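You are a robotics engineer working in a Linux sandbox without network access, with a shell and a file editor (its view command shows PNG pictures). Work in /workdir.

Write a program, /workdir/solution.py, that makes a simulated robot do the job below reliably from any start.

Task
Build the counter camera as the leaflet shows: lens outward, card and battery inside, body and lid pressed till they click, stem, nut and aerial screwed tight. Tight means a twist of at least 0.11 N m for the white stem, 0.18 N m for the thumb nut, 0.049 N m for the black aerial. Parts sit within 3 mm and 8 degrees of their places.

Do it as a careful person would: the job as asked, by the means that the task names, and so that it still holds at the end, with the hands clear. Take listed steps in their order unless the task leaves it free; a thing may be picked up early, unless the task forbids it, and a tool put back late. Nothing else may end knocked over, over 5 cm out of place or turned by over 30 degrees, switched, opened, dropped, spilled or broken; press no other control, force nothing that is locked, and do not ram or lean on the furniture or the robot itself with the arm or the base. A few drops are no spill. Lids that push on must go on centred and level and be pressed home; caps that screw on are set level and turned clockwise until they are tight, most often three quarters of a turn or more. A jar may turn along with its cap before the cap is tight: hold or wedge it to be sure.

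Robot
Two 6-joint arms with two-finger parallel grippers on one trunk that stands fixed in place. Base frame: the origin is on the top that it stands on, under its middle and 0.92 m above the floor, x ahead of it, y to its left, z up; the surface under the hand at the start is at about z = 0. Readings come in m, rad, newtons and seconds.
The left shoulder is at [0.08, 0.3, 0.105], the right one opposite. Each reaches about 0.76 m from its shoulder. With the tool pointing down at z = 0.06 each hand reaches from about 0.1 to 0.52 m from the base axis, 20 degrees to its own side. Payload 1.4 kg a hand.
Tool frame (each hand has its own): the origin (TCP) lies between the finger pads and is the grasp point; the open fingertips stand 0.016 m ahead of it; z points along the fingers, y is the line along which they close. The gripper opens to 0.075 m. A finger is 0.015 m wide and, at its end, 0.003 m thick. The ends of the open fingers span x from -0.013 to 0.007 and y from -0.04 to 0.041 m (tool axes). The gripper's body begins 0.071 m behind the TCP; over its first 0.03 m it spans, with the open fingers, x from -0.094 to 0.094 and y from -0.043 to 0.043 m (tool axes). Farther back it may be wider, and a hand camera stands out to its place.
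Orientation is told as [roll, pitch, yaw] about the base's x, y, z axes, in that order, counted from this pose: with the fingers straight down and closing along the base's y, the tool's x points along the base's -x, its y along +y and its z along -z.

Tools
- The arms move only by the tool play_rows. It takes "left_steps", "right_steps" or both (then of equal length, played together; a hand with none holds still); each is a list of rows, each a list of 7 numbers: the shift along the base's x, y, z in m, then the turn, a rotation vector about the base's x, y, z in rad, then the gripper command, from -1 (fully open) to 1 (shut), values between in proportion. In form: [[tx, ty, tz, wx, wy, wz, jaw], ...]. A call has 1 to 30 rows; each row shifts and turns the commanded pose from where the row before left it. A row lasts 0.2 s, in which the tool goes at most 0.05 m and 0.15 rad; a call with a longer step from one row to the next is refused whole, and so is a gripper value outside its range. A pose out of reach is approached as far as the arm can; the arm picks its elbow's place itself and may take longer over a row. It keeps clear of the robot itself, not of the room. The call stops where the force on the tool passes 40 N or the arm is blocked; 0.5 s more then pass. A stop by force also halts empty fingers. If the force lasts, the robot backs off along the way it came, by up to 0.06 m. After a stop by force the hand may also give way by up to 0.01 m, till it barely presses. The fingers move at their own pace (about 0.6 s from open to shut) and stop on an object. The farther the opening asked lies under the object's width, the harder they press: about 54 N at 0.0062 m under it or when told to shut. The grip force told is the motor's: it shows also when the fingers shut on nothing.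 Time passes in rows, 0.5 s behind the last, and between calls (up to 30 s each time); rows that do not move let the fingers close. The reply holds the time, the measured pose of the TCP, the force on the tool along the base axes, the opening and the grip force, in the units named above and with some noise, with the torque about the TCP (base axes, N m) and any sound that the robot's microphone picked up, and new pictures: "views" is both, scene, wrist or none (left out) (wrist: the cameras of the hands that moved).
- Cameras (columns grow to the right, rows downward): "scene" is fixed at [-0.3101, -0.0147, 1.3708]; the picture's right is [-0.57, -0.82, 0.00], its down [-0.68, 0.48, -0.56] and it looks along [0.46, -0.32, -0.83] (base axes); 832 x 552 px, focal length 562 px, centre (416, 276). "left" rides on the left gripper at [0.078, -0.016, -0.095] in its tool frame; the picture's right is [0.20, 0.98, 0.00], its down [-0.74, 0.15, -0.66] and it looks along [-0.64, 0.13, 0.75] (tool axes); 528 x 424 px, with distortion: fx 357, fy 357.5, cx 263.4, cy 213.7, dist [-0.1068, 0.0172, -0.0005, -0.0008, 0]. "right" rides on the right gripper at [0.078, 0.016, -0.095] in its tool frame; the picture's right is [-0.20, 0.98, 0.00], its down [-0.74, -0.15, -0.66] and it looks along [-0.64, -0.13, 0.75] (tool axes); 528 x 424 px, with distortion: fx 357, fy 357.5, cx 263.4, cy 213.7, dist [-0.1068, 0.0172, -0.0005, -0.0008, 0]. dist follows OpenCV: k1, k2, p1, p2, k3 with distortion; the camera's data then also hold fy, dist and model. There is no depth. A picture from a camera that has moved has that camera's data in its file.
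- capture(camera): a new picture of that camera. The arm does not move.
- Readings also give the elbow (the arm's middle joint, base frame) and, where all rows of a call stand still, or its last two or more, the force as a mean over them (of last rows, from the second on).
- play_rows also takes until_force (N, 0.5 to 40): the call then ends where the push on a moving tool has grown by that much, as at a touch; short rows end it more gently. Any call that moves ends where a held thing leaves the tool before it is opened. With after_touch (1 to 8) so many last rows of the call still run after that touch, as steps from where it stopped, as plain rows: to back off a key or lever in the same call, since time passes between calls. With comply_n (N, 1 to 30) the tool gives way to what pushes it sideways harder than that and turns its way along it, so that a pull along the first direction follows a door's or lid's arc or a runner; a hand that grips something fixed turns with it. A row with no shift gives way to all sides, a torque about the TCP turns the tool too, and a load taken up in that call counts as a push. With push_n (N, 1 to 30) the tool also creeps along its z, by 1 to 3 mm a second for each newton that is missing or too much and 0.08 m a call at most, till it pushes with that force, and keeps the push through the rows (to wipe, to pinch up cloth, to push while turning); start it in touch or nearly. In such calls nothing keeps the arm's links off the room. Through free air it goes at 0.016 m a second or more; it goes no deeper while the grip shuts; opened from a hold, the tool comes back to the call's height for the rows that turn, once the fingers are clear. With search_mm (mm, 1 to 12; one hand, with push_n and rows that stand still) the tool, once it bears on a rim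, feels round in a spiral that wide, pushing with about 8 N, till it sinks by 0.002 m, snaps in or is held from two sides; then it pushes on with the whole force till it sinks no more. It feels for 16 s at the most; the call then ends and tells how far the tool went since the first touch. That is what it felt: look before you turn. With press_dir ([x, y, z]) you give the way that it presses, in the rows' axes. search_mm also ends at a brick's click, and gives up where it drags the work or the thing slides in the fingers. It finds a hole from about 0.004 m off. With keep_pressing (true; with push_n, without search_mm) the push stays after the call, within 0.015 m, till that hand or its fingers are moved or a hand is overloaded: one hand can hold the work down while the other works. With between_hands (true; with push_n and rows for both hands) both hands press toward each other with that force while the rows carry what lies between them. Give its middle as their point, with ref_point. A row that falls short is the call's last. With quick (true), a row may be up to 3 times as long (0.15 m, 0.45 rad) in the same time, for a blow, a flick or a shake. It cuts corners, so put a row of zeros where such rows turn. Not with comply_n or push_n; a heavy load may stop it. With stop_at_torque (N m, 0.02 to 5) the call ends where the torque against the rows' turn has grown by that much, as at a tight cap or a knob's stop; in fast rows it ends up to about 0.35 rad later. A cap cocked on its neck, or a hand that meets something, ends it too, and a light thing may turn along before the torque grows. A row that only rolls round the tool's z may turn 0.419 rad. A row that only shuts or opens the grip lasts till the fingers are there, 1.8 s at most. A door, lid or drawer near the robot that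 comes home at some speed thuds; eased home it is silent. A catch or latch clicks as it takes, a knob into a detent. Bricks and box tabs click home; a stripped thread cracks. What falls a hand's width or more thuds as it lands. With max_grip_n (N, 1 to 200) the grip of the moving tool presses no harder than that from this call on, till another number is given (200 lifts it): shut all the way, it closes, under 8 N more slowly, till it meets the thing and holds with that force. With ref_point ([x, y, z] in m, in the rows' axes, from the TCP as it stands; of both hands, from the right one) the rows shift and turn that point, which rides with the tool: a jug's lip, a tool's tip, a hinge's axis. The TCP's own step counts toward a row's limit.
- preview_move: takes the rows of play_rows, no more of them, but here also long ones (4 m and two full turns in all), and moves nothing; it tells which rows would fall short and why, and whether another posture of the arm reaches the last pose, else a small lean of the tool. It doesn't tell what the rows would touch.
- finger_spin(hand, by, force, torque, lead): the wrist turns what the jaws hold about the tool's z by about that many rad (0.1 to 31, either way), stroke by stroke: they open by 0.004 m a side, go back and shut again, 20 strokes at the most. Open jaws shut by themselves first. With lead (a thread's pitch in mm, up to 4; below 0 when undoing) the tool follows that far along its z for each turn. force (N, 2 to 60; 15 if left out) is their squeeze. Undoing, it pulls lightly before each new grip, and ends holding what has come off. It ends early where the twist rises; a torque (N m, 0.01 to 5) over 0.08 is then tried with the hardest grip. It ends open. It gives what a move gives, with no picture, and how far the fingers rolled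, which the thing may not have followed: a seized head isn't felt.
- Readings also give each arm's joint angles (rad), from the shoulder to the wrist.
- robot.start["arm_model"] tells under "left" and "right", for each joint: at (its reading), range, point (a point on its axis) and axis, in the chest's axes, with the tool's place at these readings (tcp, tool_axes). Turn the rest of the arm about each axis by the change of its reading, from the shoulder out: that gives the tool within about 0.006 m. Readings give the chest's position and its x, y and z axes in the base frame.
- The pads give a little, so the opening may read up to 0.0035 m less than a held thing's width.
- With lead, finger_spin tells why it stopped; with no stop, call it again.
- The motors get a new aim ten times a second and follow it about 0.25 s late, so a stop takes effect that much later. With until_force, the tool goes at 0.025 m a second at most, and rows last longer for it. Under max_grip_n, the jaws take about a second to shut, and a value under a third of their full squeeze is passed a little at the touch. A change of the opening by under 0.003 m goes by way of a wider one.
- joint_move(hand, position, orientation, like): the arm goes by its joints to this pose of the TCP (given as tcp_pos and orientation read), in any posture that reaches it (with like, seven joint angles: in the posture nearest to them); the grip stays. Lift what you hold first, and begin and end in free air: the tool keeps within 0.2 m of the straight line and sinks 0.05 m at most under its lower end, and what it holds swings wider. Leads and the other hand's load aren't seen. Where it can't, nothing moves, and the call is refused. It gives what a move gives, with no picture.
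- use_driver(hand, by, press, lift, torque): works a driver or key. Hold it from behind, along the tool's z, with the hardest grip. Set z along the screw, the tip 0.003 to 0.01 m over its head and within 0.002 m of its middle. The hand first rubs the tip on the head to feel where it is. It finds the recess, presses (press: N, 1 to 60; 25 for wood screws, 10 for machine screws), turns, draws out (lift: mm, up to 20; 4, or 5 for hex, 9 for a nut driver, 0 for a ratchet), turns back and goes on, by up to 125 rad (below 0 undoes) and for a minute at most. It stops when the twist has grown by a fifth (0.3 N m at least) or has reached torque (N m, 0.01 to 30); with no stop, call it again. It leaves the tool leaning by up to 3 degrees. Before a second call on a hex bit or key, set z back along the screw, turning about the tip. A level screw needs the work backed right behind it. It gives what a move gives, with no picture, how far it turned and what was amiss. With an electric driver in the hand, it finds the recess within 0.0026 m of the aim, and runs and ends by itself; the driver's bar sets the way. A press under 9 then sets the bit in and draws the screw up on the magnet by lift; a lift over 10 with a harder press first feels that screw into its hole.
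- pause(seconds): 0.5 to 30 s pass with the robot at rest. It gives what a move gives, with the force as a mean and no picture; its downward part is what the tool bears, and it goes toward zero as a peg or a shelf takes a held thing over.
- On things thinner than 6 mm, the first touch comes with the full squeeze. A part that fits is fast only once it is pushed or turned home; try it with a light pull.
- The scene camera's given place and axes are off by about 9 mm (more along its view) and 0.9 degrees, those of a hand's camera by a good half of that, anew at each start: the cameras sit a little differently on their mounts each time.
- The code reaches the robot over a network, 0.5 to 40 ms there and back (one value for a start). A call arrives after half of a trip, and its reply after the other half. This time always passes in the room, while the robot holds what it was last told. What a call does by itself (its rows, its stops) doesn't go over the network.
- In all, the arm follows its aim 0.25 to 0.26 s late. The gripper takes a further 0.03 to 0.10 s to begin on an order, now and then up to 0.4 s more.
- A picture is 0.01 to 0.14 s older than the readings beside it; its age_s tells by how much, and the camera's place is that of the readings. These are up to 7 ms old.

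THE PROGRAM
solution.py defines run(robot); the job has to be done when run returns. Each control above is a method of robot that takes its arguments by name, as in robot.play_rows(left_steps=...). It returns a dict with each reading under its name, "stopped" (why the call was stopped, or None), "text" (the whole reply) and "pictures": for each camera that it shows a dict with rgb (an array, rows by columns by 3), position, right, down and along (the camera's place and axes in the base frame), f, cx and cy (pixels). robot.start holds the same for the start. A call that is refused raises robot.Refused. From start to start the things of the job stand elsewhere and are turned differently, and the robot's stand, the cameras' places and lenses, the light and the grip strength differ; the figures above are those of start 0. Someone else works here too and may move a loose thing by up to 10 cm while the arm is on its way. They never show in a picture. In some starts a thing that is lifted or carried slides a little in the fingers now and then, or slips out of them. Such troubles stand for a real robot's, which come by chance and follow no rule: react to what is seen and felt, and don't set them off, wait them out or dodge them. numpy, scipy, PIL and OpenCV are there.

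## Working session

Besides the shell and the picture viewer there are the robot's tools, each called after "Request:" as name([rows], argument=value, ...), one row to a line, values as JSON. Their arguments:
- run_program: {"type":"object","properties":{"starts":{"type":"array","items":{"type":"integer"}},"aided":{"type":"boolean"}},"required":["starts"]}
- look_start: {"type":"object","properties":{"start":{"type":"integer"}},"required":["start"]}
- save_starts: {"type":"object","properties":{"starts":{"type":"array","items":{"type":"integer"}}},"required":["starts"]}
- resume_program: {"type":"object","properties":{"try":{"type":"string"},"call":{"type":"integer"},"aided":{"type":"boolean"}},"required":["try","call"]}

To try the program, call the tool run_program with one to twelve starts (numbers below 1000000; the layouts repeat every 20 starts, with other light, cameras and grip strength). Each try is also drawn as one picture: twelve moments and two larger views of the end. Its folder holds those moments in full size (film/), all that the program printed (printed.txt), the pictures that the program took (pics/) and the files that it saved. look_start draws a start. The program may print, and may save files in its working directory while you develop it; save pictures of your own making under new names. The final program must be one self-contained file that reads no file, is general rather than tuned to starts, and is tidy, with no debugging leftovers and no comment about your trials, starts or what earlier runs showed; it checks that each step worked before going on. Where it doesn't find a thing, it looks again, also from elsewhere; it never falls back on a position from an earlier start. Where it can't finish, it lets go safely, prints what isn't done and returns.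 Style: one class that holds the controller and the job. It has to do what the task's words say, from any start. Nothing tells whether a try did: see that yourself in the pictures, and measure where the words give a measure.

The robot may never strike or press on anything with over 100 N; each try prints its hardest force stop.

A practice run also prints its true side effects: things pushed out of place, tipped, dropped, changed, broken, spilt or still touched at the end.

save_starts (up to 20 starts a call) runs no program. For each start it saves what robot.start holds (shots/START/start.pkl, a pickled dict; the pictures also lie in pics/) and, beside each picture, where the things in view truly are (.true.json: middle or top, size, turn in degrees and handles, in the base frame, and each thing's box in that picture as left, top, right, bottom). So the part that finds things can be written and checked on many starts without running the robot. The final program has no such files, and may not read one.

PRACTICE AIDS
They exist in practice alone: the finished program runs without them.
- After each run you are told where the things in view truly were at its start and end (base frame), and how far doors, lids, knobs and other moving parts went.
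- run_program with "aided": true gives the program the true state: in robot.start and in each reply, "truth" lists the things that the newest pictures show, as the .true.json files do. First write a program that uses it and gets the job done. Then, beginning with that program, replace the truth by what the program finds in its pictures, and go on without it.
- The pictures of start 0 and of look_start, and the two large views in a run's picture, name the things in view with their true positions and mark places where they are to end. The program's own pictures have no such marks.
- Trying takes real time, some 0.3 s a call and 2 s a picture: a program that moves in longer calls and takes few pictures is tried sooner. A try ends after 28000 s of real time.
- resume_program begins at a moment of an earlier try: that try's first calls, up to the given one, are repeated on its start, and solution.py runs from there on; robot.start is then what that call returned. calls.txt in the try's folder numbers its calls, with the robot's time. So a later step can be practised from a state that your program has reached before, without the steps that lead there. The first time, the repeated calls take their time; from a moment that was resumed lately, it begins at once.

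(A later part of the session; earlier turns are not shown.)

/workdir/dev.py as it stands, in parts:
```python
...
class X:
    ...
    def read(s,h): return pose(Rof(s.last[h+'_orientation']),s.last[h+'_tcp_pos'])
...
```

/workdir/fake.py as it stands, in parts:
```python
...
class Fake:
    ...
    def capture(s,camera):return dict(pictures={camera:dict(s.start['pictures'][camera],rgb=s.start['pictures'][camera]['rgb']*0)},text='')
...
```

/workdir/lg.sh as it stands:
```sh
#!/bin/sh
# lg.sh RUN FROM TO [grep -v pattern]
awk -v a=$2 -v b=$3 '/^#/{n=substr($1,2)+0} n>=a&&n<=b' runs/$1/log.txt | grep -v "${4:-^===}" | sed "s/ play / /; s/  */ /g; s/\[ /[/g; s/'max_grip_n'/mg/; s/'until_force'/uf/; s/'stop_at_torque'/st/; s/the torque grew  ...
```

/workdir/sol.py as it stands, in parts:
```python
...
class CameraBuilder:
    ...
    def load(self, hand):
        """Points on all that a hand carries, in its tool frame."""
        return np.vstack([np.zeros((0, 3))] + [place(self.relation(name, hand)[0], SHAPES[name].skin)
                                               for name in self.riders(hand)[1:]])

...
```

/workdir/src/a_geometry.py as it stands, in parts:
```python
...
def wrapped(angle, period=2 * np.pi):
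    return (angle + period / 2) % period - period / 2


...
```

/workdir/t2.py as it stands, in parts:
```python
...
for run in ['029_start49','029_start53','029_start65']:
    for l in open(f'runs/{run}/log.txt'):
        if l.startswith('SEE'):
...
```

View /workdir/runs/032_start200/film.png

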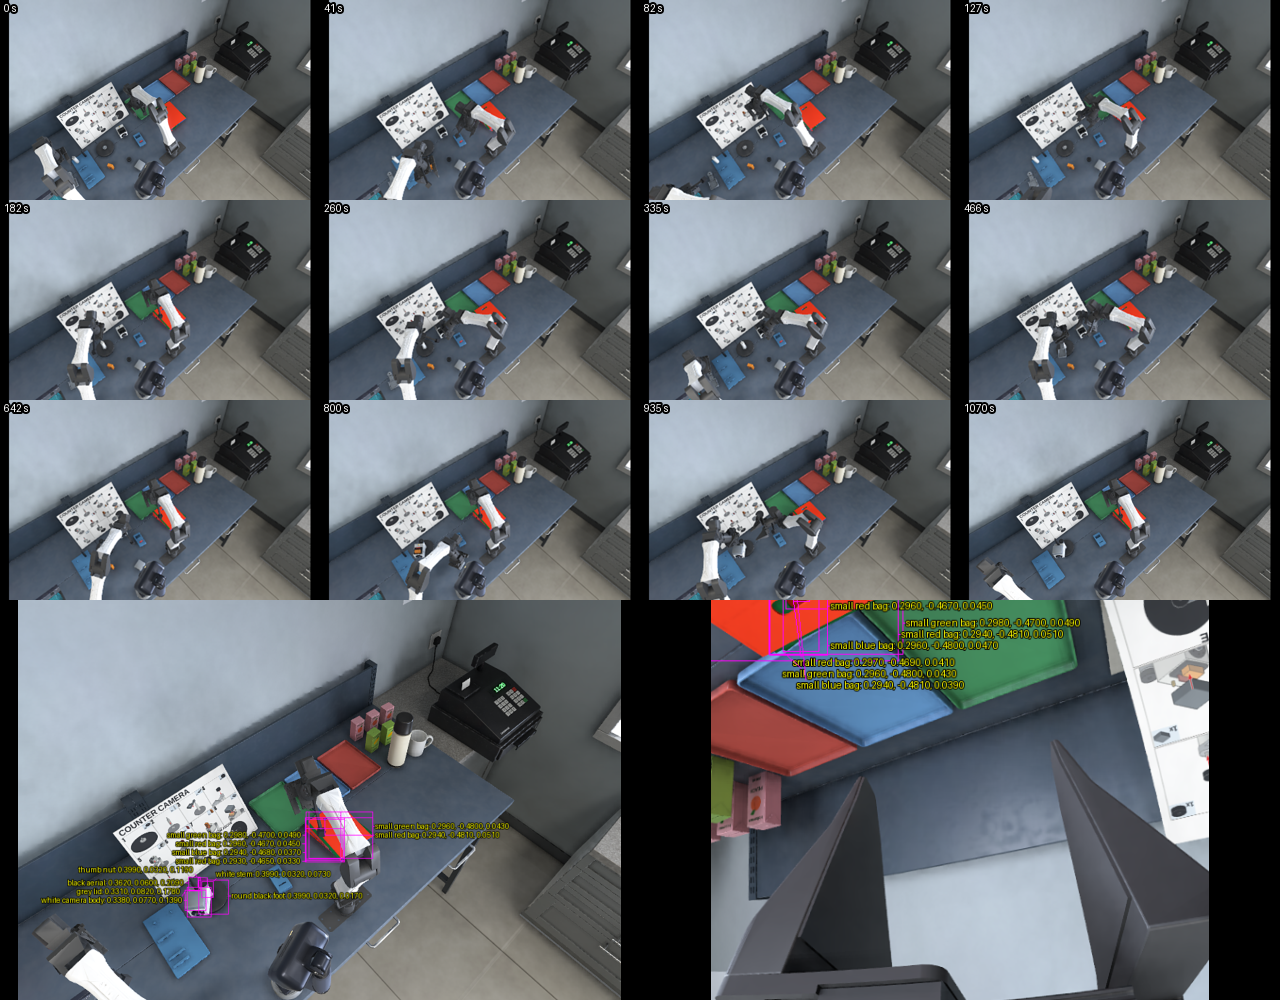

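Request:
run_program(starts=[202,204,208,210,211,216])

```text
start 202: the program ran to its end; ended at 1233 s after 887 calls; force stops 0; side effects: none; picture: runs/033_start202/film.png
truly, at the start (base frame, m): round black foot middle [0.348, 0.098, 0.017], turned 89.0 degrees; grey arm middle [0.337, 0.355, 0.007], turned 83.0 degrees; red memory card middle [0.228, -0.127, 0.024], turned -100.0 degrees; orange battery middle [0.146, -0.123, 0.029], turned 154.0 degrees; white stem middle [0.385, 0.275, 0.059], turned -90.0 degrees; thumb nut middle [0.17, 0.122, 0.008], turned -82.0 degrees; white camera body middle [0.419, -0.078, 0.036], turned -34.0 degrees; grey lid middle [0.259, -0.051, 0.012], turned 180.0 degrees; black aerial middle [0.385, 0.215, 0.052], turned -90.0 degrees; green tray middle [0.477, -0.337, 0.008], turned -90.0 degrees; blue parts board middle [0.3, 0.245, 0.01], turned -90.0 degrees; small green bag middle [0.248, -0.42, 0.049], its own corners [[0.144, -0.338, 0.049], [0.134, -0.488, 0.049], [0.334, -0.501, 0.048], [0.344, -0.351, 0.048]], 100% lying open; small red bag middle [0.246, -0.417, 0.045], its own corners [[0.137, -0.342, 0.044], [0.136, -0.492, 0.045], [0.336, -0.492, 0.044], [0.337, -0.342, 0.044]], 100% lying open; small red bag middle [0.247, -0.419, 0.041], its own corners [[0.137, -0.344, 0.041], [0.138, -0.494, 0.041], [0.338, -0.494, 0.04], [0.337, -0.344, 0.04]], 100% lying open; small blue bag middle [0.244, -0.418, 0.037], its own corners [[0.135, -0.344, 0.037], [0.135, -0.494, 0.036], [0.335, -0.493, 0.036], [0.335, -0.343, 0.036]], 100% lying open; small red bag middle [0.243, -0.415, 0.033], its own corners [[0.128, -0.349, 0.032], [0.139, -0.498, 0.032], [0.339, -0.483, 0.032], [0.327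, -0.334, 0.032]], 100% lying open
truly, at the end (base frame, m): round black foot middle [0.348, 0.098, 0.017], turned 89.0 degrees; grey arm middle [0.344, 0.054, 0.104], turned -5.0 degrees; white stem middle [0.348, 0.098, 0.073], turned -75.0 degrees; thumb nut middle [0.348, 0.098, 0.119], turned -43.0 degrees; white camera body middle [0.341, 0.022, 0.139], turned -5.0 degrees; grey lid middle [0.34, 0.013, 0.178], turned 175.0 degrees; black aerial middle [0.343, 0.051, 0.209], turned -58.0 degrees; small green bag middle [0.248, -0.42, 0.049], its own corners [[0.144, -0.338, 0.049], [0.134, -0.488, 0.049], [0.334, -0.501, 0.048], [0.344, -0.351, 0.048]], 100% lying open; small red bag middle [0.244, -0.431, 0.051], its own corners [[0.14, -0.348, 0.051], [0.129, -0.497, 0.051], [0.329, -0.512, 0.05], [0.339, -0.362, 0.051]], 100% lying open; small red bag middle [0.246, -0.417, 0.045], its own corners [[0.137, -0.342, 0.044], [0.136, -0.492, 0.045], [0.336, -0.492, 0.044], [0.337, -0.342, 0.044]], 100% lying open; small blue bag middle [0.246, -0.43, 0.047], its own corners [[0.14, -0.35, 0.047], [0.133, -0.5, 0.047], [0.333, -0.509, 0.046], [0.34, -0.359, 0.046]], 100% lying open; small red bag middle [0.247, -0.419, 0.041], its own corners [[0.137, -0.344, 0.041], [0.138, -0.494, 0.041], [0.338, -0.494, 0.04], [0.337, -0.344, 0.04]], 100% lying open; small blue bag middle [0.244, -0.418, 0.037], its own corners [[0.135, -0.344, 0.037], [0.135, -0.494, 0.036], [0.335, -0.493, 0.036], [0.335, -0.343, 0.036]], 100% lying open; small blue bag middle [0.244, -0.431, 0.039], its own corners [[0.139, -0.349, 0.039], [0.13, -0.499, 0.038], [0.329, -0.512, 0.038], [0.339, -0.362, 0.038]], 100% lying open; small red bag middle [0.243, -0.415, 0.033], its own corners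 [[0.128, -0.349, 0.032], [0.139, -0.498, 0.032], [0.339, -0.483, 0.032], [0.327, -0.334, 0.032]], 100% lying open; flat brown box middle [0.236, -0.424, 0.015], turned -90.0 degrees
truly, parts that move: spares drawer slides from 0 (shut) to 250 (open) mm: 0 at the start, 0 to 0 on the way, 0 at the end
Setback: the stem did not go into its seat
Setback: the nut was not where it had been seen
The camera is built.

start 204: the program ran to its end; ended at 1217 s after 835 calls; force stops 0; side effects: none; picture: runs/033_start204/film.png
truly, at the start (base frame, m): round black foot middle [0.391, -0.035, 0.017], turned 10.0 degrees; grey arm middle [0.231, 0.299, 0.022], turned 3.0 degrees; red memory card middle [0.165, -0.087, 0.024], turned -116.0 degrees; orange battery middle [0.267, 0.064, 0.029], turned -180.0 degrees; white stem middle [0.407, 0.27, 0.059], turned -92.0 degrees; thumb nut middle [0.562, 0.235, 0.008], turned 159.0 degrees; white camera body middle [0.444, -0.197, 0.036], turned -92.0 degrees; grey lid middle [0.283, -0.289, 0.012], turned -116.0 degrees; black aerial middle [0.405, 0.21, 0.052], turned -92.0 degrees; blue parts board middle [0.321, 0.243, 0.01], turned -92.0 degrees; green tray middle [0.527, -0.387, 0.008], turned -90.0 degrees; small green bag middle [0.298, -0.47, 0.049], its own corners [[0.194, -0.388, 0.049], [0.184, -0.538, 0.049], [0.384, -0.551, 0.048], [0.394, -0.401, 0.048]], 100% lying open; small red bag middle [0.296, -0.467, 0.045], its own corners [[0.187, -0.392, 0.044], [0.186, -0.542, 0.045], [0.386, -0.542, 0.044], [0.387, -0.392, 0.044]], 100% lying open; small red bag middle [0.297, -0.469, 0.041], its own corners [[0.187, -0.394, 0.041], [0.188, -0.544, 0.041], [0.388, -0.544, 0.04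], [0.387, -0.394, 0.04]], 100% lying open; small blue bag middle [0.294, -0.468, 0.037], its own corners [[0.185, -0.394, 0.037], [0.185, -0.544, 0.036], [0.385, -0.543, 0.036], [0.385, -0.393, 0.036]], 100% lying open; small red bag middle [0.293, -0.465, 0.033], its own corners [[0.178, -0.399, 0.032], [0.189, -0.548, 0.032], [0.389, -0.533, 0.032], [0.377, -0.384, 0.032]], 100% lying open
truly, at the end (base frame, m): round black foot middle [0.391, -0.035, 0.017], turned 10.0 degrees; grey arm middle [0.355, -0.059, 0.104], turned -57.0 degrees; white stem middle [0.391, -0.035, 0.073], turned -152.0 degrees; thumb nut middle [0.391, -0.035, 0.119], turned 151.0 degrees; white camera body middle [0.328, -0.076, 0.139], turned -56.0 degrees; grey lid middle [0.32, -0.08, 0.178], turned -57.0 degrees; black aerial middle [0.352, -0.06, 0.209], turned -60.0 degrees; small green bag middle [0.298, -0.47, 0.049], its own corners [[0.194, -0.388, 0.049], [0.184, -0.538, 0.049], [0.384, -0.551, 0.048], [0.394, -0.401, 0.048]], 100% lying open; small red bag middle [0.296, -0.467, 0.045], its own corners [[0.187, -0.392, 0.044], [0.186, -0.542, 0.045], [0.386, -0.542, 0.044], [0.387, -0.392, 0.044]], 100% lying open; small red bag middle [0.294, -0.481, 0.051], its own corners [[0.19, -0.398, 0.051], [0.179, -0.547, 0.051], [0.379, -0.562, 0.05], [0.389, -0.412, 0.051]], 100% lying open; small red bag middle [0.297, -0.469, 0.041], its own corners [[0.187, -0.394, 0.041], [0.188, -0.544, 0.041], [0.388, -0.544, 0.04], [0.387, -0.394, 0.04]], 100% lying open; small green bag middle [0.296, -0.48, 0.043], its own corners [[0.18, -0.415, 0.043], [0.193, -0.564, 0.042], [0.392, -0.548, 0.042], [0.38, -0.398, 0.042]], 100% lying open; small blue bag middle [0.294, -0.468, 0.037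], its own corners [[0.185, -0.394, 0.037], [0.185, -0.544, 0.036], [0.385, -0.543, 0.036], [0.385, -0.393, 0.036]], 100% lying open; small red bag middle [0.293, -0.465, 0.033], its own corners [[0.178, -0.399, 0.032], [0.189, -0.548, 0.032], [0.389, -0.533, 0.032], [0.377, -0.384, 0.032]], 100% lying open; flat brown box middle [0.286, -0.474, 0.015], turned -90.0 degrees; blue parts board middle [0.321, 0.243, 0.01], turned -92.0 degrees
truly, parts that move: stationery drawer slides from 0 (shut) to 250 (open) mm: 0 at the start, 0 to 0 on the way, 0 at the end
The camera is built.

start 208: the program ran to its end; ended at 1125 s after 746 calls; force stops 0; side effects: none; picture: runs/033_start208/film.png
truly, at the start (base frame, m): round black foot middle [0.195, 0.018, 0.017], turned -160.0 degrees; grey arm middle [0.371, 0.116, 0.013], turned 1.0 degrees; red memory card middle [0.229, -0.207, 0.024], turned -77.0 degrees; orange battery middle [0.345, -0.03, 0.029], turned 30.0 degrees; white stem middle [0.447, 0.229, 0.059], turned -85.0 degrees; thumb nut middle [0.528, 0.319, 0.008], turned -129.0 degrees; white camera body middle [0.456, -0.095, 0.036], turned -132.0 degrees; grey lid middle [0.328, -0.099, 0.012], turned -134.0 degrees; black aerial middle [0.452, 0.169, 0.052], turned -85.0 degrees; blue parts board middle [0.365, 0.192, 0.01], turned -85.0 degrees; green tray middle [0.527, -0.387, 0.008], turned -90.0 degrees; blue parts block middle [0.254, -0.201, 0.01], turned -77.0 degrees; small green bag middle [0.298, -0.47, 0.049], its own corners [[0.194, -0.388, 0.049], [0.184, -0.538, 0.049], [0.384, -0.551, 0.048], [0.394, -0.401, 0.048]], 100% lying open; small red bag middle [0.296, -0.467, 0.045], its own corners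 [[0.187, -0.392, 0.044], [0.186, -0.542, 0.045], [0.386, -0.542, 0.044], [0.387, -0.392, 0.044]], 100% lying open; small red bag middle [0.297, -0.469, 0.041], its own corners [[0.187, -0.394, 0.041], [0.188, -0.544, 0.041], [0.388, -0.544, 0.04], [0.387, -0.394, 0.04]], 100% lying open; small blue bag middle [0.294, -0.468, 0.037], its own corners [[0.185, -0.394, 0.037], [0.185, -0.544, 0.036], [0.385, -0.543, 0.036], [0.385, -0.393, 0.036]], 100% lying open
truly, at the end (base frame, m): round black foot middle [0.195, 0.018, 0.017], turned -160.0 degrees; grey arm middle [0.214, -0.022, 0.104], turned 24.0 degrees; white stem middle [0.195, 0.018, 0.073], turned -91.0 degrees; thumb nut middle [0.195, 0.018, 0.119], turned 152.0 degrees; white camera body middle [0.226, -0.051, 0.139], turned 25.0 degrees; grey lid middle [0.23, -0.059, 0.178], turned -155.0 degrees; black aerial middle [0.214, -0.025, 0.209], turned -63.0 degrees; small green bag middle [0.298, -0.47, 0.049], its own corners [[0.194, -0.388, 0.049], [0.184, -0.538, 0.049], [0.384, -0.551, 0.048], [0.394, -0.401, 0.048]], 100% lying open; small red bag middle [0.296, -0.467, 0.045], its own corners [[0.187, -0.392, 0.044], [0.186, -0.542, 0.045], [0.386, -0.542, 0.044], [0.387, -0.392, 0.044]], 100% lying open; small red bag middle [0.294, -0.481, 0.051], its own corners [[0.19, -0.398, 0.051], [0.179, -0.547, 0.051], [0.379, -0.562, 0.05], [0.389, -0.412, 0.051]], 100% lying open; small blue bag middle [0.296, -0.48, 0.047], its own corners [[0.19, -0.4, 0.047], [0.183, -0.55, 0.047], [0.383, -0.559, 0.046], [0.39, -0.409, 0.046]], 100% lying open; small red bag middle [0.297, -0.469, 0.041], its own corners [[0.187, -0.394, 0.041], [0.188, -0.544, 0.041], [0.388, -0.544, 0.04], [0.387, -0.394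, 0.04]], 100% lying open; small blue bag middle [0.294, -0.468, 0.037], its own corners [[0.185, -0.394, 0.037], [0.185, -0.544, 0.036], [0.385, -0.543, 0.036], [0.385, -0.393, 0.036]], 100% lying open; small green bag middle [0.296, -0.48, 0.043], its own corners [[0.18, -0.415, 0.043], [0.193, -0.564, 0.042], [0.392, -0.548, 0.042], [0.38, -0.398, 0.042]], 100% lying open; small red bag middle [0.293, -0.465, 0.033], its own corners [[0.178, -0.399, 0.032], [0.189, -0.548, 0.032], [0.389, -0.533, 0.032], [0.377, -0.384, 0.032]], 100% lying open; small blue bag middle [0.294, -0.481, 0.039], its own corners [[0.189, -0.399, 0.039], [0.18, -0.549, 0.038], [0.379, -0.562, 0.038], [0.389, -0.412, 0.038]], 100% lying open
Setback: the lid was not where it had been seen
The camera is built.

start 210: the program ran to its end; ended at 1177 s after 786 calls; force stops 0; side effects: none; picture: runs/033_start210/film.png
truly, at the start (base frame, m): round black foot middle [0.289, 0.112, 0.017], turned -89.0 degrees; grey arm middle [0.204, 0.278, 0.018], turned -19.0 degrees; red memory card middle [0.194, -0.141, 0.024], turned -86.0 degrees; orange battery middle [0.23, -0.029, 0.029], turned 122.0 degrees; white stem middle [0.361, 0.323, 0.059], turned -99.0 degrees; thumb nut middle [0.388, 0.071, 0.008], turned 159.0 degrees; white camera body middle [0.414, -0.041, 0.036], turned 172.0 degrees; grey lid middle [0.145, -0.045, 0.012], turned 42.0 degrees; black aerial middle [0.352, 0.263, 0.052], turned -99.0 degrees; green tray middle [0.477, -0.287, 0.008], turned -90.0 degrees; blue parts board middle [0.272, 0.306, 0.01], turned -99.0 degrees; small green bag middle [0.248, -0.37, 0.049], its own corners [[0.144, -0.288, 0.049], [0.134, -0.438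, 0.049], [0.334, -0.451, 0.048], [0.344, -0.301, 0.048]], 100% lying open; small red bag middle [0.246, -0.367, 0.045], its own corners [[0.137, -0.292, 0.044], [0.136, -0.442, 0.045], [0.336, -0.442, 0.044], [0.337, -0.292, 0.044]], 100% lying open; small red bag middle [0.244, -0.381, 0.051], its own corners [[0.14, -0.298, 0.051], [0.129, -0.447, 0.051], [0.329, -0.462, 0.05], [0.339, -0.312, 0.051]], 100% lying open; small blue bag middle [0.244, -0.368, 0.037], its own corners [[0.135, -0.294, 0.037], [0.135, -0.444, 0.036], [0.335, -0.443, 0.036], [0.335, -0.293, 0.036]], 100% lying open; small green bag middle [0.246, -0.38, 0.043], its own corners [[0.13, -0.315, 0.043], [0.143, -0.464, 0.042], [0.342, -0.448, 0.042], [0.33, -0.298, 0.042]], 100% lying open
truly, at the end (base frame, m): round black foot middle [0.289, 0.112, 0.017], turned -89.0 degrees; grey arm middle [0.29, 0.156, 0.104], turned 178.0 degrees; white stem middle [0.289, 0.112, 0.073], turned -105.0 degrees; thumb nut middle [0.289, 0.112, 0.119], turned 62.0 degrees; white camera body middle [0.291, 0.188, 0.139], turned 179.0 degrees; grey lid middle [0.291, 0.197, 0.177], turned 179.0 degrees; black aerial middle [0.291, 0.159, 0.209], turned -54.0 degrees; small green bag middle [0.248, -0.37, 0.049], its own corners [[0.144, -0.288, 0.049], [0.134, -0.438, 0.049], [0.334, -0.451, 0.048], [0.344, -0.301, 0.048]], 100% lying open; small red bag middle [0.244, -0.381, 0.051], its own corners [[0.14, -0.298, 0.051], [0.129, -0.447, 0.051], [0.329, -0.462, 0.05], [0.339, -0.312, 0.051]], 100% lying open; small red bag middle [0.246, -0.367, 0.045], its own corners [[0.137, -0.292, 0.044], [0.136, -0.442, 0.045], [0.336, -0.442, 0.044], [0.337, -0.292, 0.044]], 100% lying open; small blue bag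 middle [0.244, -0.368, 0.037], its own corners [[0.135, -0.294, 0.037], [0.135, -0.444, 0.036], [0.335, -0.443, 0.036], [0.335, -0.293, 0.036]], 100% lying open; small red bag middle [0.243, -0.365, 0.033], its own corners [[0.128, -0.299, 0.032], [0.139, -0.448, 0.032], [0.339, -0.433, 0.032], [0.327, -0.284, 0.032]], 100% lying open; blue parts board middle [0.272, 0.306, 0.01], turned -99.0 degrees; green tray middle [0.477, -0.287, 0.008], turned -90.0 degrees; blue tray middle [0.477, -0.474, 0.008], turned -90.0 degrees; blue parts block middle [0.22, -0.139, 0.01], turned -87.0 degrees
truly, parts that move: spares drawer slides from 0 (shut) to 250 (open) mm: 0 at the start, 0 to 0 on the way, 0 at the end; stationery drawer slides from 0 (shut) to 250 (open) mm: 0 at the start, 0 to 0 on the way, 0 at the end
The camera is built.

start 211: the program ran to its end; ended at 1154 s after 798 calls; force stops 0; side effects: none; picture: runs/033_start211/film.png
truly, at the start (base frame, m): round black foot middle [0.393, -0.034, 0.017], turned 66.0 degrees; grey arm middle [0.223, 0.097, 0.007], turned -15.0 degrees; orange battery middle [0.467, 0.099, 0.029], turned 148.0 degrees; white stem middle [0.452, 0.233, 0.059], turned -91.0 degrees; thumb nut middle [0.188, 0.283, 0.008], turned 157.0 degrees; white camera body middle [0.469, -0.2, 0.036], turned -148.0 degrees; grey lid middle [0.133, -0.063, 0.012], turned 130.0 degrees; black aerial middle [0.452, 0.173, 0.052], turned -91.0 degrees; blue parts board middle [0.367, 0.203, 0.01], turned -91.0 degrees; blue parts block middle [0.304, -0.226, 0.01], turned -91.0 degrees; green tray middle [0.527, -0.387, 0.008], turned -90.0 degrees; small green bag middle [0.298, -0.47, 0.049], its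 own corners [[0.194, -0.388, 0.049], [0.184, -0.538, 0.049], [0.384, -0.551, 0.048], [0.394, -0.401, 0.048]], 100% lying open; small red bag middle [0.296, -0.467, 0.045], its own corners [[0.187, -0.392, 0.044], [0.186, -0.542, 0.045], [0.386, -0.542, 0.044], [0.387, -0.392, 0.044]], 100% lying open; small red bag middle [0.297, -0.469, 0.041], its own corners [[0.187, -0.394, 0.041], [0.188, -0.544, 0.041], [0.388, -0.544, 0.04], [0.387, -0.394, 0.04]], 100% lying open; small blue bag middle [0.294, -0.468, 0.037], its own corners [[0.185, -0.394, 0.037], [0.185, -0.544, 0.036], [0.385, -0.543, 0.036], [0.385, -0.393, 0.036]], 100% lying open; small red bag middle [0.293, -0.465, 0.033], its own corners [[0.178, -0.399, 0.032], [0.189, -0.548, 0.032], [0.389, -0.533, 0.032], [0.377, -0.384, 0.032]], 100% lying open
truly, at the end (base frame, m): round black foot middle [0.393, -0.033, 0.017], turned 66.0 degrees; grey arm middle [0.35, -0.04, 0.104], turned -82.0 degrees; white stem middle [0.393, -0.033, 0.073], turned -70.0 degrees; thumb nut middle [0.393, -0.033, 0.119], turned 59.0 degrees; white camera body middle [0.318, -0.045, 0.139], turned -81.0 degrees; grey lid middle [0.31, -0.047, 0.178], turned 99.0 degrees; black aerial middle [0.347, -0.04, 0.209], turned -53.0 degrees; small green bag middle [0.298, -0.47, 0.049], its own corners [[0.194, -0.388, 0.049], [0.184, -0.538, 0.049], [0.384, -0.551, 0.048], [0.394, -0.401, 0.048]], 100% lying open; small red bag middle [0.296, -0.467, 0.045], its own corners [[0.187, -0.392, 0.044], [0.186, -0.542, 0.045], [0.386, -0.542, 0.044], [0.387, -0.392, 0.044]], 100% lying open; small red bag middle [0.294, -0.481, 0.051], its own corners [[0.19, -0.398, 0.051], [0.179, -0.547, 0.051], [0.379, -0.562, 0.05],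 [0.389, -0.412, 0.051]], 100% lying open; small green bag middle [0.296, -0.48, 0.043], its own corners [[0.18, -0.415, 0.043], [0.193, -0.564, 0.042], [0.392, -0.548, 0.042], [0.38, -0.398, 0.042]], 100% lying open; small red bag middle [0.293, -0.465, 0.033], its own corners [[0.178, -0.399, 0.032], [0.189, -0.548, 0.032], [0.389, -0.533, 0.032], [0.377, -0.384, 0.032]], 100% lying open; blue parts block middle [0.303, -0.225, 0.01], turned -91.0 degrees; blue parts board middle [0.367, 0.203, 0.01], turned -91.0 degrees; green tray middle [0.527, -0.387, 0.008], turned -90.0 degrees; blue tray middle [0.527, -0.574, 0.008], turned -90.0 degrees
truly, parts that move: spares drawer slides from 0 (shut) to 250 (open) mm: 0 at the start, 0 to 0 on the way, 0 at the end; stationery drawer slides from 0 (shut) to 250 (open) mm: 0 at the start, 0 to 0 on the way, 0 at the end
Setback: the left arm found no free way
Setback: the left arm found no free way
Setback: the left arm found no free way
Setback: the left arm found no free way
Setback: the left arm found no free way
Setback: the left arm found no free way
Setback: the stem had come loose
The camera is built.

start 216: the program ran to its end; ended at 1212 s after 800 calls; force stops 0; side effects: none; picture: runs/033_start216/film.png
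truly, at the start (base frame, m): round black foot middle [0.335, 0.026, 0.017], turned -92.0 degrees; grey arm middle [0.272, 0.186, 0.023], turned 64.0 degrees; orange battery middle [0.116, -0.11, 0.029], turned -96.0 degrees; white stem middle [0.404, 0.259, 0.059], turned -74.0 degrees; thumb nut middle [0.506, 0.22, 0.008], turned -108.0 degrees; white camera body middle [0.427, -0.096, 0.036], turned -61.0 degrees; grey lid middle [0.217, 0.052, 0.012], turned -60.0 degrees; black aerial middle [0.42, 0.201, 0.052], turned -74.0 degrees; blue parts block middle [0.303, -0.233, 0.01], turned -78.0 degrees; blue parts board middle [0.33, 0.206, 0.01], turned -74.0 degrees; green tray middle [0.527, -0.387, 0.008], turned -90.0 degrees; small green bag middle [0.298, -0.47, 0.049], its own corners [[0.194, -0.388, 0.049], [0.184, -0.538, 0.049], [0.384, -0.551, 0.048], [0.394, -0.401, 0.048]], 100% lying open; small red bag middle [0.296, -0.467, 0.045], its own corners [[0.187, -0.392, 0.044], [0.186, -0.542, 0.045], [0.386, -0.542, 0.044], [0.387, -0.392, 0.044]], 100% lying open; small red bag middle [0.297, -0.469, 0.041], its own corners [[0.187, -0.394, 0.041], [0.188, -0.544, 0.041], [0.388, -0.544, 0.04], [0.387, -0.394, 0.04]], 100% lying open; small blue bag middle [0.294, -0.468, 0.037], its own corners [[0.185, -0.394, 0.037], [0.185, -0.544, 0.036], [0.385, -0.543, 0.036], [0.385, -0.393, 0.036]], 100% lying open; small red bag middle [0.293, -0.465, 0.033], its own corners [[0.178, -0.399, 0.032], [0.189, -0.548, 0.032], [0.389, -0.533, 0.032], [0.377, -0.384, 0.032]], 100% lying open
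truly, at the end (base frame, m): round black foot middle [0.335, 0.026, 0.017], turned -92.0 degrees; grey arm middle [0.321, -0.015, 0.104], turned -18.0 degrees; white stem middle [0.335, 0.026, 0.073], turned -63.0 degrees; thumb nut middle [0.335, 0.026, 0.119], turned -143.0 degrees; white camera body middle [0.312, -0.046, 0.139], turned -17.0 degrees; grey lid middle [0.309, -0.054, 0.178], turned -17.0 degrees; black aerial middle [0.32, -0.018, 0.209], turned -37.0 degrees; small green bag middle [0.298, -0.47, 0.049], its own corners [[0.194, -0.388, 0.049], [0.184, -0.538, 0.049], [0.384, -0.551, 0.048], [0.394, -0.401, 0.048]], 100% lying open; small red bag middle [0.296, -0.467, 0.045], its own corners [[0.187, -0.392, 0.044], [0.186, -0.542, 0.045], [0.386, -0.542, 0.044], [0.387, -0.392, 0.044]], 100% lying open; small red bag middle [0.294, -0.481, 0.051], its own corners [[0.19, -0.398, 0.051], [0.179, -0.547, 0.051], [0.379, -0.562, 0.05], [0.389, -0.412, 0.051]], 100% lying open; small blue bag middle [0.296, -0.48, 0.047], its own corners [[0.19, -0.4, 0.047], [0.183, -0.55, 0.047], [0.383, -0.559, 0.046], [0.39, -0.409, 0.046]], 100% lying open; small red bag middle [0.297, -0.469, 0.041], its own corners [[0.187, -0.394, 0.041], [0.188, -0.544, 0.041], [0.388, -0.544, 0.04], [0.387, -0.394, 0.04]], 100% lying open; small blue bag middle [0.294, -0.468, 0.037], its own corners [[0.185, -0.394, 0.037], [0.185, -0.544, 0.036], [0.385, -0.543, 0.036], [0.385, -0.393, 0.036]], 100% lying open; small green bag middle [0.296, -0.48, 0.043], its own corners [[0.18, -0.415, 0.043], [0.193, -0.564, 0.042], [0.392, -0.548, 0.042], [0.38, -0.398, 0.042]], 100% lying open; small red bag middle [0.293, -0.465, 0.033], its own corners [[0.178, -0.399, 0.032], [0.189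, -0.548, 0.032], [0.389, -0.533, 0.032], [0.377, -0.384, 0.032]], 100% lying open; small blue bag middle [0.294, -0.481, 0.039], its own corners [[0.189, -0.399, 0.039], [0.18, -0.549, 0.038], [0.379, -0.562, 0.038], [0.389, -0.412, 0.038]], 100% lying open
truly, parts that move: stationery drawer slides from 0 (shut) to 250 (open) mm: 0 at the start, 0 to 0 on the way, 0 at the end; spares drawer slides from 0 (shut) to 250 (open) mm: 0 at the start, 0 to 0 on the way, 0 at the end
The camera is built.
```

```bash
cd /workdir; export OMP_NUM_THREADS=1; cat > yw.py <<'EOF'
import sys,glob,pickle,re
from devx import *
for run in sys.argv[1:]:
    log=open(f'runs/{run}/log.txt').read()
    marks={int(m[1]):m[0] for m in re.findall(r'snapshot (\w+) call (\d+)',log)}
    out=[];last=None
    for f in sorted(glob.glob(f'runs/{run}/st/*.pkl')):
        n=int(f[-7:-4]);t=pickle.load(open(f,'rb'))['truth']
        for k in list(marks):
            if k<n:out.append('\n  [%s]'%marks.pop(k))
        if 'stem' in t and 'foot' in t and abs(t['stem']['centre'][2]-.073)<.0006 and norm(np.subtract(t['stem']['centre'],t['foot']['centre'])[:2])<.003:
            v=round(wrapped(t['stem']['yaw']-t['foot']['yaw'],360))
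            if v!=last:out.append('%d:%d'%(n,v));last=v
    print(run,' '.join(out))
EOF
python3 yw.py 031_start57 026_start46 026_start48 026_start44 031_start63 026_start62 031_start72 031_start60 2>&1 | tr '\n' ' ' | sed 's/ 0[23][0-9]_start/\n&/g; s/  */ /g' | cut -c1-600
```

```text
031_start57 [stem] 143:-6 150:-140 159:-144 [arm] [nut] [back376] 413:-139 [body] [card] [battery] [lid] [aerial] [secure]
 026_start46 [stem] 203:98 211:-34 217:-41 [arm] [nut] 448:-40 455:-41 462:-40 [body] [back526] [card] [battery] 649:-37 [lid] [aerial] [secure]
 026_start48 [stem] 128:-150 134:78 140:68 [arm] [nut] 359:67 366:71 [body] [card] [battery] [lid] [aerial] [secure]
 026_start44 [stem] 210:-22 217:-153 225:-159 231:-160 [arm] [nut] 479:-159 487:-156 [body] [card] [battery] 616:-158 [lid] [aerial] 667:-159 734:-158 [secure]
 031_start63 [stem] 214:-144 222:98 231:91 239:89 [arm] [nut] 357:90 464:91 [body] 518:90 [card] [battery] [lid] [aerial] [secure]
 026_start62 [stem] 133:-96 141:131 148:122 155:127 [arm] [nut] 357:122 364:123 [body] 416:122 [card] [battery] [lid] [aerial] [secure]
 031_start72 [stem] 136:140 143:7 150:0 159:2 [arm] [nut] 413:-1 420:0 [body] [card] [battery] 545:-1 [lid] [aerial] [secure]
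 031_start60 1:-10 [stem] 128:-11 [arm] [nut] [body] [card] [battery] [lid] [back726] [back774] [back780] [back786] [back792] [back798] [back804] [back811] [back838] [back916] [back948] 213:126 130:-11 214:126 140:-11 220:-7 200:-11 221:-7 210:-11 227:-10 271:-11 228:-10 281:-11 234:-7 341:-11 235:-7 360:-11 241:-7 410:-11 244:-7 441:-11 251:-7 511:-11 253:-7 531:-11 255:-7 551:-11 256:-7 561:-11 259:-7 591:-11 260:-7 603:-11 263:-7 630:-11 264:-7 641:-11 271:-7 711:-11 272:-7 721:-11 275:-7 751:-11 276:-7 762:-11 279:-7 790:-11 282:-7 821:-11 289:-7 891:-11 291:-7 911:-11 292:-7 921:-11 295:-
```

```bash
cd /workdir; W=140 ./lg.sh 031_start57 340 416 look; grep -B12 -A8 "no free way" runs/031_start58/log.txt | cut -c1-160 | head -50;  grep -B8 -A8 "no free way" runs/031_start55/log.txt | cut -c1-160
```

```text
#340 l n19 [245.7 9.5 132.1] F[3 -4 1] M-0.03 w39.0 g0 
stroke 340 nut 10 False sq22 rise 2.7 foot 27.0
#343 l n1 [246.6 9.6 130.3] F[0 -1 1] M0.00 w39.0 g0 
#344 l n1 [247.4 10.2 130.7] F[-1 -0 1] M-0.04 w39.0 g0 
#345 l n1 [247.3 10.2 130.7] F[-1 -1 -0] M0.00 w39.0 g0 
#346 l n1 [246.3 11.6 130.5] F[0 -1 1] M0.01 w27.0 g19 {mg: 22.0} 
#347 l n18 [246.9 12.2 130.3] F[-1 1 0] M0.08 w27.0 g19 {st: 0.27} 
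#348 l n1 [247.6 12.2 130.8] F[-1 1 -0] M0.04 w38.8 g0 
#349 l n19 [245 8.2 129.9] F[1 -0 -0] M0.00 w38.8 g0 
stroke 349 nut 10 False sq22 rise 2.3 foot 27.0
#352 l n1 [245.5 10.5 129.4] F[0 0 -0] M-0.03 w38.8 g0 
#353 l n1 [245.8 10.5 129.9] F[0 0 0] M-0.01 w38.8 g0 
#354 l n1 [247.1 11.2 129.7] F[0 -2 1] M0.01 w38.8 g0 
#355 l n1 [246.7 11.8 129.7] F[-0 -0 0] M-0.03 w27.0 g20 {mg: 22.0} 
#356 l n18 [247.1 12 129.9] F[-1 0 1] M0.03 w27.0 g20 {st: 0.27} 
#357 l n1 [247.3 12.1 129.9] F[-0 -0 -0] M0.04 w38.9 g0 
#358 l n19 [246.6 9.1 130.4] F[-2 2 -2] M-0.04 w38.9 g0 
stroke 358 nut 10 False sq22 rise 2.0 foot 27.0
#361 l n1 [246.9 9.5 130.5] F[1 -1 0] M-0.01 w38.9 g0 
#362 l n1 [246.9 9.5 130.5] F[0 -1 0] M-0.01 w38.9 g0 
#363 l n1 [247.2 9.6 129.9] F[1 0 0] M0.03 w38.9 g0 
#364 l n1 [246 11.7 130.7] F[-0 -2 1] M0.01 w26.9 g18 {mg: 22.0} 
#365 l n18 [247.3 12.4 130.5] F[0 0 0] M0.09 w26.9 g18 {st: 0.27} 
#366 l n1 [247.4 12.4 130.5] F[0 -0 0] M0.04 w38.9 g0 
#367 l n19 [245 8.2 131.6] F[-0 -0 0] M-0.02 w38.9 g0 
stroke 367 nut 10 False sq22 rise 1.6 foot 27.0
#370 l n1 [246.4 10.1 132.2] F[1 -1 1] M0.01 w38.9 g0 
#371 l n1 [246.2 10 132.1] F[1 -0 -0] M-0.01 w38.9 g0 
#372 l n1 [246.1 10.2 133.9] F[-0 -1 1] M0.01 w38.9 g0 
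#373 l n1 [245.8 10.1 134.4] F[-0 -0 -0] M-0.02 w0.0 g0 {mg: 22.0} 
#374 l n1 [246 10.1 134.4] F[-1 0 0] M0.03 w39.1 g0 
PRINT Setback: the fingers missed the nut
=== snapshot back376 call 376 cpu96
#377 l n5 [245.2 10.7 174.4] F[-0 1 -0] M0.02 w39.1 g0 
#378 l n12 [247.9 11.8 155.1] F[0 1 -1] M0.00 w39.1 g0 
#379 join l n0 [247 11.6 144.1] F[0 -3 1] M0.04 w39.1 g0 
#380 l n1 [246.6 12.1 143.9] F[1 -0 1] M0.02 w41.0 g0 
#381 r n6 [187 -119.5 160.6] F[-2 1 -2] M0.02 w74.7 g0 
#384 l n3 [246.9 11.5 121.7] F[0 -0 1] M-0.01 w41.0 g0 {uf: 15} 
#385 l n11 [245.6 10.3 120.3] F[-2 3 -3] M-0.03 w41.0 g0 
#386 l n1 [245 12 121.2] F[2 -2 1] M-0.01 w41.0 g0 
#387 l n1 [246.4 11.9 122.8] F[-0 -1 0] M0.01 w27.3 g21 {mg: 22.0} 
#388 l n18 [247 12.3 122.2] F[-0 0 -0] M0.09 w27.3 g22 {st: 0.27} 
#389 l n1 [247.4 12.3 122.3] F[0 -1 0] M0.01 w39.2 g0 
#390 l n19 [243.4 11 123.7] F[1 -0 -0] M-0.05 w39.2 g0 
stroke 390 nut 10 False sq22 rise 1.3 foot 27.0
#393 l n1 [245.1 10.7 122.8] F[0 -1 1] M0.00 w39.2 g0 
#394 l n1 [245.4 11.2 122.8] F[-1 -1 -0] M0.01 w27.1 g20 {mg: 22.0} 
#395 l n18 [247.9 13.3 122.6] F[-2 2 -0] M0.14 w27.1 g20 {st: 0.27} 
#396 l n1 [248 13 122.6] F[-1 2 -2] M0.04 w39.1 g0 
#397 l n19 [244.2 10.6 122.3] F[0 -2 0] M-0.06 w39.1 g0 
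stroke 397 nut 10 False sq22 rise 1.2 foot 27.0
#400 l n1 [244.7 11.1 122.8] F[2 -3 2] M-0.03 w39.1 g0 
#401 l n1 [245 11.6 122.5] F[-0 0 -1] M0.03 w27.3 g20 {mg: 22.0} 
#402 l n18 [245 12.8 122.6] F[0 0 1] M-0.02 w27.2 g19 {st: 0.27} STOP 6 (left): TQ
#403 l n1 [244.9 12.8 122.6] F[0 -1 0] M0.00 w39.4 g0 
#404 l n5 [243.5 9.2 121.4] F[1 -3 1] M-0.03 w39.4 g0 
stroke 404 nut 10 True sq22 rise 0.7 foot 27.0
#407 l n1 [243.7 11.8 121.3] F[-2 3 -3] M-0.08 w39.4 g0 
#408 l n1 [246 10.9 121.7] F[-1 2 -1] M-0.02 w39.4 g0 
#409 l n1 [246.2 11.6 121.4] F[-2 1 -1] M-0.02 w28.3 g20 {mg: 22.0} 
#410 l n18 [247.7 11.9 121.5] F[0 0 2] M-0.11 w29.2 g22 {st: 0.27} STOP 3 (left): TQ
#411 l n1 [247.3 11.9 121.1] F[-0 -1 1] M-0.01 w38.9 g0 
#412 l n1 [244.3 11.8 122.1] F[-2 4 -2] M-0.03 w38.9 g0 
stroke 412 nut 10 True sq22 rise 0.7 foot 27.0
#415 l n11 [245.2 12.5 121 ] F[-1 2 -1] M0.02 w38.9 g0 
#416 l n3 [244.3 13.4 144.6] F[-1 2 -0] M0.01 w38.9 g0 
DONE nut [245 11 118] y165 | true [249, 12, 119] -169.0 0 rise 0.0 foot 27 stem-foot -139 arm-stem -83 nut-stem -57
=== snapshot body call 416 cpu100
PICK 416 left body pad [0 2.7 42 ] z [0 0.6 -0.8] lean 40 w56 worth 0.28 
PICK 481 left lid pad [ 0.  0. 13.] z [ 0.   0.5 -0.9] lean 29 w56 worth 0.77  
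#482 t729 play l n29 [ 76.4 137.6  43.2] F[ 1.  1. -0.] M-0.01 w74.6 g0  
#483 t730 play l n1 [ 76.2 137.5  43.1] F[1. 0. 0.] M-0.04 w74.6 g0  
#484   look l left:106/92/0 lid:81/87/13 boar:111/86/0 body:69/93/4 arm:128/68/2 foot:87/61/2 bloc:92/86/0 stem:52/84/1 aeri:36/100/5
#485 t731 play l n1 [ 77.  137.5  42.5] F[-1. -0.  1.] M0.05 w74.6 g0  
#486 t733 play l n4 [ 77.7 136.1  12.4] F[-0.  0.  1.] M-0.02 w74.6 g0 {'until_force': 15} 
#487   look l left:106/95/0 lid:81/79/4 boar:60/73/0 foot:81/63/1 stem:45/86/3 bloc:94/75/1 aeri:19/100/1
ADOPT 487 board [273 232   6] y-95 t0 | true [289, 228, 10] -96.0 0 merit 0.78
#488 t735 play l n1 [ 77.3 136.7  11.7] F[ 0. -0.  1.] M0.00 w55.4 g33 {'max_grip_n': 40} 
#489 t736 play l n4 [ 76.6 137.   45.2] F[ 1.  0. -1.] M0.00 w55.4 g34  
#490 t740 play r n13 [ 321.8 -367.8  237.4] F[0. 0. 0.] M-0.01 w24.5 g0  
#491 t740 join r n0 [ 323.4 -366.7  237.7] F[-0. -1.  0.] M0.03 w24.5 g0  
PRINT Setback: the left arm found no free way
=== snapshot back491 call 491 t740 cpu125
PRINT Setback: the left arm found no free way
=== snapshot back491 call 491 t740 cpu134
#492 t764 play l n18 [307.3  -3.3 220.8] F[ 1. -2.  1.] M0.03 w55.4 g34  
#493   look l body:104/78/0w lid:62/92/1 batt:27/88/4 card:22/97/0 leaf:52/92/1
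#494 t768 play r n12 [221.5 -83.2 225.6] F[1. 0. 1.] M0.01 w24.5 g0  
#495 t769 play r n1 [221.3 -83.1 225.9] F[0. 0. 0.] M0.02 w74.8 g0  
#496   look l body:103/80/0 lid:62/90/0 batt:27/96/1 card:22/97/0 leaf:52/94/1
#497   look r righ:105/89/0 body:92/74/2 lid:57/92/3 bloc:24/90/0 batt:27/78/12 card:22/70/1
#498 t772 play l n8 [306.5  -2.7 186.5] F[ 1. -0.  1.] M-0.05 w55.4 g33  
#780 t1291 play r n1 [  61.7 -117.4   21.7] F[-0.  3.  7.] M0.05 w74.2 g0  right hand out of reach, approached as far as the arm can: row 1 (row 1: the arm woul
#781 t1292 play r n1 [  61.7 -117.4   21.7] F[-0.  2.  8.] M0.03 w74.2 g0  right hand out of reach, approached as far as the arm can: row 1 (row 1: the arm woul
#782 t1292 play r n1 [  61.7 -117.4   21.6] F[0. 3. 8.] M0.02 w74.2 g0  right hand out of reach, approached as far as the arm can: row 1 (row 1: the arm would m
#783 t1293 play r n1 [  61.7 -117.4   21.6] F[0. 3. 8.] M0.03 w74.2 g0  right hand out of reach, approached as far as the arm can: row 1 (row 1: the arm would m
#784 t1294 play r n1 [  65.  -121.2   19.6] F[-0. -0.  7.] M0.01 w55.2 g36 {'max_grip_n': 40} 
#785 t1296 play r n4 [  67.1 -134.4   42.4] F[ 2. -0. -1.] M0.04 w55.1 g35  
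#786 t1297 play r n2 [  66.1 -134.6   53.8] F[ 1. -1. -2.] M-0.02 w55.1 g36  
#787 t1300 play l n12 [330.2 374.9 241. ] F[0. 0. 0.] M0.01 w0.0 g38  
PRINT Setback: the right arm found no free way
=== snapshot back787 call 787 t1300 cpu312
#788 t1315 play r n24 [297.5  40.8 215.4] F[-1. -1. -1.] M-0.01 w55.1 g36  
#789 t1316 join r n0 [301.3  52.5 225.8] F[-2. -2. -4.] M-0.02 w55.1 g36  
#790   look r body:64/97/2w lid:65/92/1 boar:12/91/0 batt:27/88/9 card:22/89/0 leaf:46/93/0 aeri:47/98/0
#791 t1326 play l n13 [216.2 139.2 208. ] F[1. 2. 0.] M-0.03 w0.0 g38  
#792 t1328 play l n1 [215.6 138.8 208.3] F[-0.  0.  0.] M0.05 w74.9 g0  
#793   look r body:61/99/0 lid:66/93/0 batt:27/90/4 card:22/95/0 leaf:44/97/0 aeri:45/98/1
#794   look l left:105/90/0 body:179/84/2 boar:38/87/2 arm:57/87/2 lid:68/88/4 foot:24/89/2 batt:25/80/1 card:20/66/0! aeri:45/100/0
```

```bash
cd /workdir; export OMP_NUM_THREADS=1; cat > yw2.py <<'EOF'
import sys,glob,pickle,re
from devx import *
for run in sys.argv[1:]:
    log=open(f'runs/{run}/log.txt').read()
    if 'FINAL' not in log:continue
    fs=sorted((int(re.findall(r'(\d+).pkl',f)[0]),f) for f in glob.glob(f'runs/{run}/st/*.pkl'))
    T={n:pickle.load(open(f,'rb'))['truth'] for n,f in fs}
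    out=[]
    for a,b in(('stem','foot'),('nut','stem'),('aerial','body')):
        st=[(int(n),r=='True') for n,k,r in re.findall(r'stroke (\d+) (\w+) \d+ (\w+)',log) if k==a]
        def at(n):
            m=[k for k in T if k>n][:2][-1];t=T[m];return t[a]['yaw']-t[b]['yaw']
        v=[at(n) for n,_ in st[-4:]];t=T[fs[-1][0]];fin=t[a]['yaw']-t[b]['yaw']
        out.append('%s %s end %+.0f'%(a,' '.join('%+.0f%s'%(wrapped(x-v[-1]+90,360)-90,'!'*s) for x,(_,s) in zip(v,st[-4:])),wrapped(fin-v[-1],360)))
    print('%-13s'%run,' | '.join('%-38s'%o for o in out))
EOF
python3 yw2.py $(cd runs; ls -d 026_* 028_* 031_* | grep -v start60)
```

```text
026_start44   stem -222 +7 +1! +0! end +2            | nut -191 +34 +1! +0! end +1            | aerial -3 -3 -3! +0! end +0           
026_start46   stem -221 +7 +0! +0! end +4            | nut +39 +3 +2! +0! end +1              | aerial -1 -1 +1! +0! end +0           
026_start47   stem -220 +9 +0! +0! end +0            | nut -263 +3 +1! +0! end +0             | aerial -222 +33 +0! +0! end +0        
026_start48   stem -218 +10 +0! +0! end +3           | nut -198 +28 +4! +0! end +0            | aerial +0 +0 +0! +0! end +0           
026_start56   stem -220 +11 +5! +0! end +0           | nut -185 +40 +2! +0! end +1            | aerial -2 -2 +1! +0! end +0           
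026_start62   stem -223 +4 -5! +0! end -5            | nut +56 +4 +2! +0! end +1              | aerial +34 +1 +1! +0! end +0          
028_start49   stem -235 +9 +0! +0! end -1            | nut -268 +18 +2! +0! end +1            | aerial +0 +0 +0! +0! end +0           
028_start50   stem -3! -3 +1! +0! end -1             | nut +48 +4 +2! +0! end +0              | aerial -3 -3 +0! +0! end +0           
028_start51   stem -225 +3 +1! +0! end -1            | nut -266 +7 +2! +0! end +0             | aerial -265 +6 +0! +0! end +0         
028_start54   stem -221 +6 +1! +0! end +0            | nut -171 +54 +9! +0! end +1            | aerial -267 +8 +0! +0! end +0         
028_start65   stem -215 +12 +0! +0! end +1           | nut +49 +2 +0! +0! end -1              | aerial -265 +6 -2! +0! end +0         
031_start101  stem -221 +7 +0! +0! end +1            | nut -207 +19 +2! +0! end +1            | aerial -4 -4 -3! +0! end +0           
031_start55   stem -221 +7 +0! +0! end +1            | nut +64 +8 +2! +0! end +1              | aerial -238 +4 +3! +0! end +0         
031_start57   stem -222 +4 +0! +0! end +5            | nut -191 +35 +0! +0! end +0            | aerial -225 +30 -4! +0! end +1        
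031_start58   stem -222 +6 +1! +0! end -1            | nut +60 +3 +1! +0! end +0              | aerial -225 +29 -2! +0! end -1        
031_start59   stem -239 +6 +4! +0! end +1            | nut +39 +12! +3! +0! end +0            | aerial -222 +32 -1! +0! end +0        
031_start63   stem -233 +9 +2! +0! end +1            | nut +50 +2 +1! +0! end +0              | aerial +0! -1 +4! +0! end +0          
031_start72   stem -222 +5 -2! +0! end -3            | nut -193 +33 +3! +0! end +1            | aerial -262 +9 -1! +0! end +0         
```

```bash
cd /workdir; ls runs/033_start211/pics | grep png | tr '\n' ' ' | sed 's/.png//g; s/_left/l/g; s/_right/r/g' | cut -c1-1800; echo; awk '{t=$2+0; if(t-p>9)print $0, "gap",t-p; p=t}' runs/033_start211/calls.txt; tail -45 runs/033_start211/calls.txt | awk '{printf "%s:%s ",$1,substr($4,1,3)}'; cat runs/033_start211/pics/$(ls runs/033_start211/pics | grep json | tail -1)
```

```text
000l 000r 000_scene 010l 013l 016l 019l 022r 025r 027l 030l 032l 035l 039l 042l 050l 052l 053r 057l 058r 063l 064r 073l 074r 079l 080r 084l 085r 092l 093r 097l 098r 106r 107l 117r 118l 125r 126l 132r 133l 140r 141l 147r 148l 154r 155l 162r 163l 169r 170l 176r 177l 183r 184l 192r 195r 202r 204r 205l 207r 208l 213r 214l 220r 221l 224r 225l 227r 228l 231r 232l 235r 236l 251r 255r 260r 262r 263l 265r 266l 271r 272l 276r 277l 280r 281l 287r 288l 296r 297l 304r 305l 311r 312l 318r 319l 326r 327l 333r 334l 341r 342l 348r 349l 356r 357l 363r 364l 370r 371l 378r 379l 385r 386l 392r 393l 400r 401l 407r 408l 415r 416l 422r 423l 429r 430l 438r 439l 445r 446l 452r 453l 458r 459l 465r 469r 475r 477r 478l 482r 483l 487r 488l 495r 496l 502r 503l 507l 510l 520l 524l 525r 528l 529r 534l 535r 538l 539r 542l 543r 546l 549l 555l 557l 558r 562l 563r 567l 568r 573l 574r 576l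 577r 581l 582r 586l 587r 594l 595r 598l 599r 603r 606r 613r 620l 624l 628l 631l 632r 635l 636r 640l 641r 646l 647r 650l 651r 655r 657r 666l 669l 676l 679r 681l 682r 687l 688r 692l 693r 696l 697r 701l 702r 708r 709l 717r 718l 724r 725l 734r 735l 742r 743l 748r 749l 757r 758l 765r 766l 772r 773l 779r 780l 786r 787l 793r 794l 801r 802l 808r 809l 816r 817l 824l 826l 834l 838r 840r 855r 

157 258.9 s play_rows gap 17.6
550 785.9 s play_rows gap 16.6
566 820.9 s play_rows gap 13
754:pla 755:pla 756:pla 757:pla 758:pla 759:cap 760:cap 761:pla 762:pla 763:pla 764:joi 765:pla 766:pla 767:cap 768:pla 769:cap 770:pla 771:pla 772:pla 773:pla 774:pla 775:pla 776:pla 777:cap 778:pla 779:pla 780:pla 781:cap 782:pla 783:cap 784:pla 785:pla 786:pla 787:pla 788:pla 789:pla 790:pla 791:pla 792:pla 793:pla 794:pla 795:pla 796:pla 797:cap 798:pla {"position": [0.2978, -0.156, 0.2551], "right": [0.365, 0.8664, 0.3408], "down": [0.7958, -0.4803, 0.3688], "along": [0.4832, 0.1366, -0.8648], "f": 357.0, "cx": 263.4, "cy": 213.7, "fy": 357.5, "dist": [-0.1068, 0.0172, -0.0005, -0.0008, 0], "model": "radial", "age_s": 0.097}
```

```bash
cd /workdir; cat > solution.py <<'EOF'
def run(robot):
    seen = {}
    for camera in ('scene', 'left', 'right'):
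        for thing in robot.capture(camera=camera).get('truth', []):
            seen[thing['name']] = thing
    for name, thing in seen.items():
        if any(word in name for word in ('foot', 'stem', 'nut', 'arm', 'body', 'lid', 'aerial', 'card', 'battery')):
            print(name, thing['centre'], thing['yaw'], thing['tilt'])
EOF
awk '$4=="capture"{n++} {if($1>=420&&$1<=440)printf "%s:%s ",$1,substr($4,1,3)}' runs/033_start211/calls.txt
```

```text
420:pla 421:pla 422:cap 423:pla 424:pla 425:pla 426:pla 427:pla 428:cap 429:pla 430:cap 431:cap 432:pla 433:pla 434:pla 435:cap 436:cap 437:pla 438:pla 439:pla 440:cap 
```

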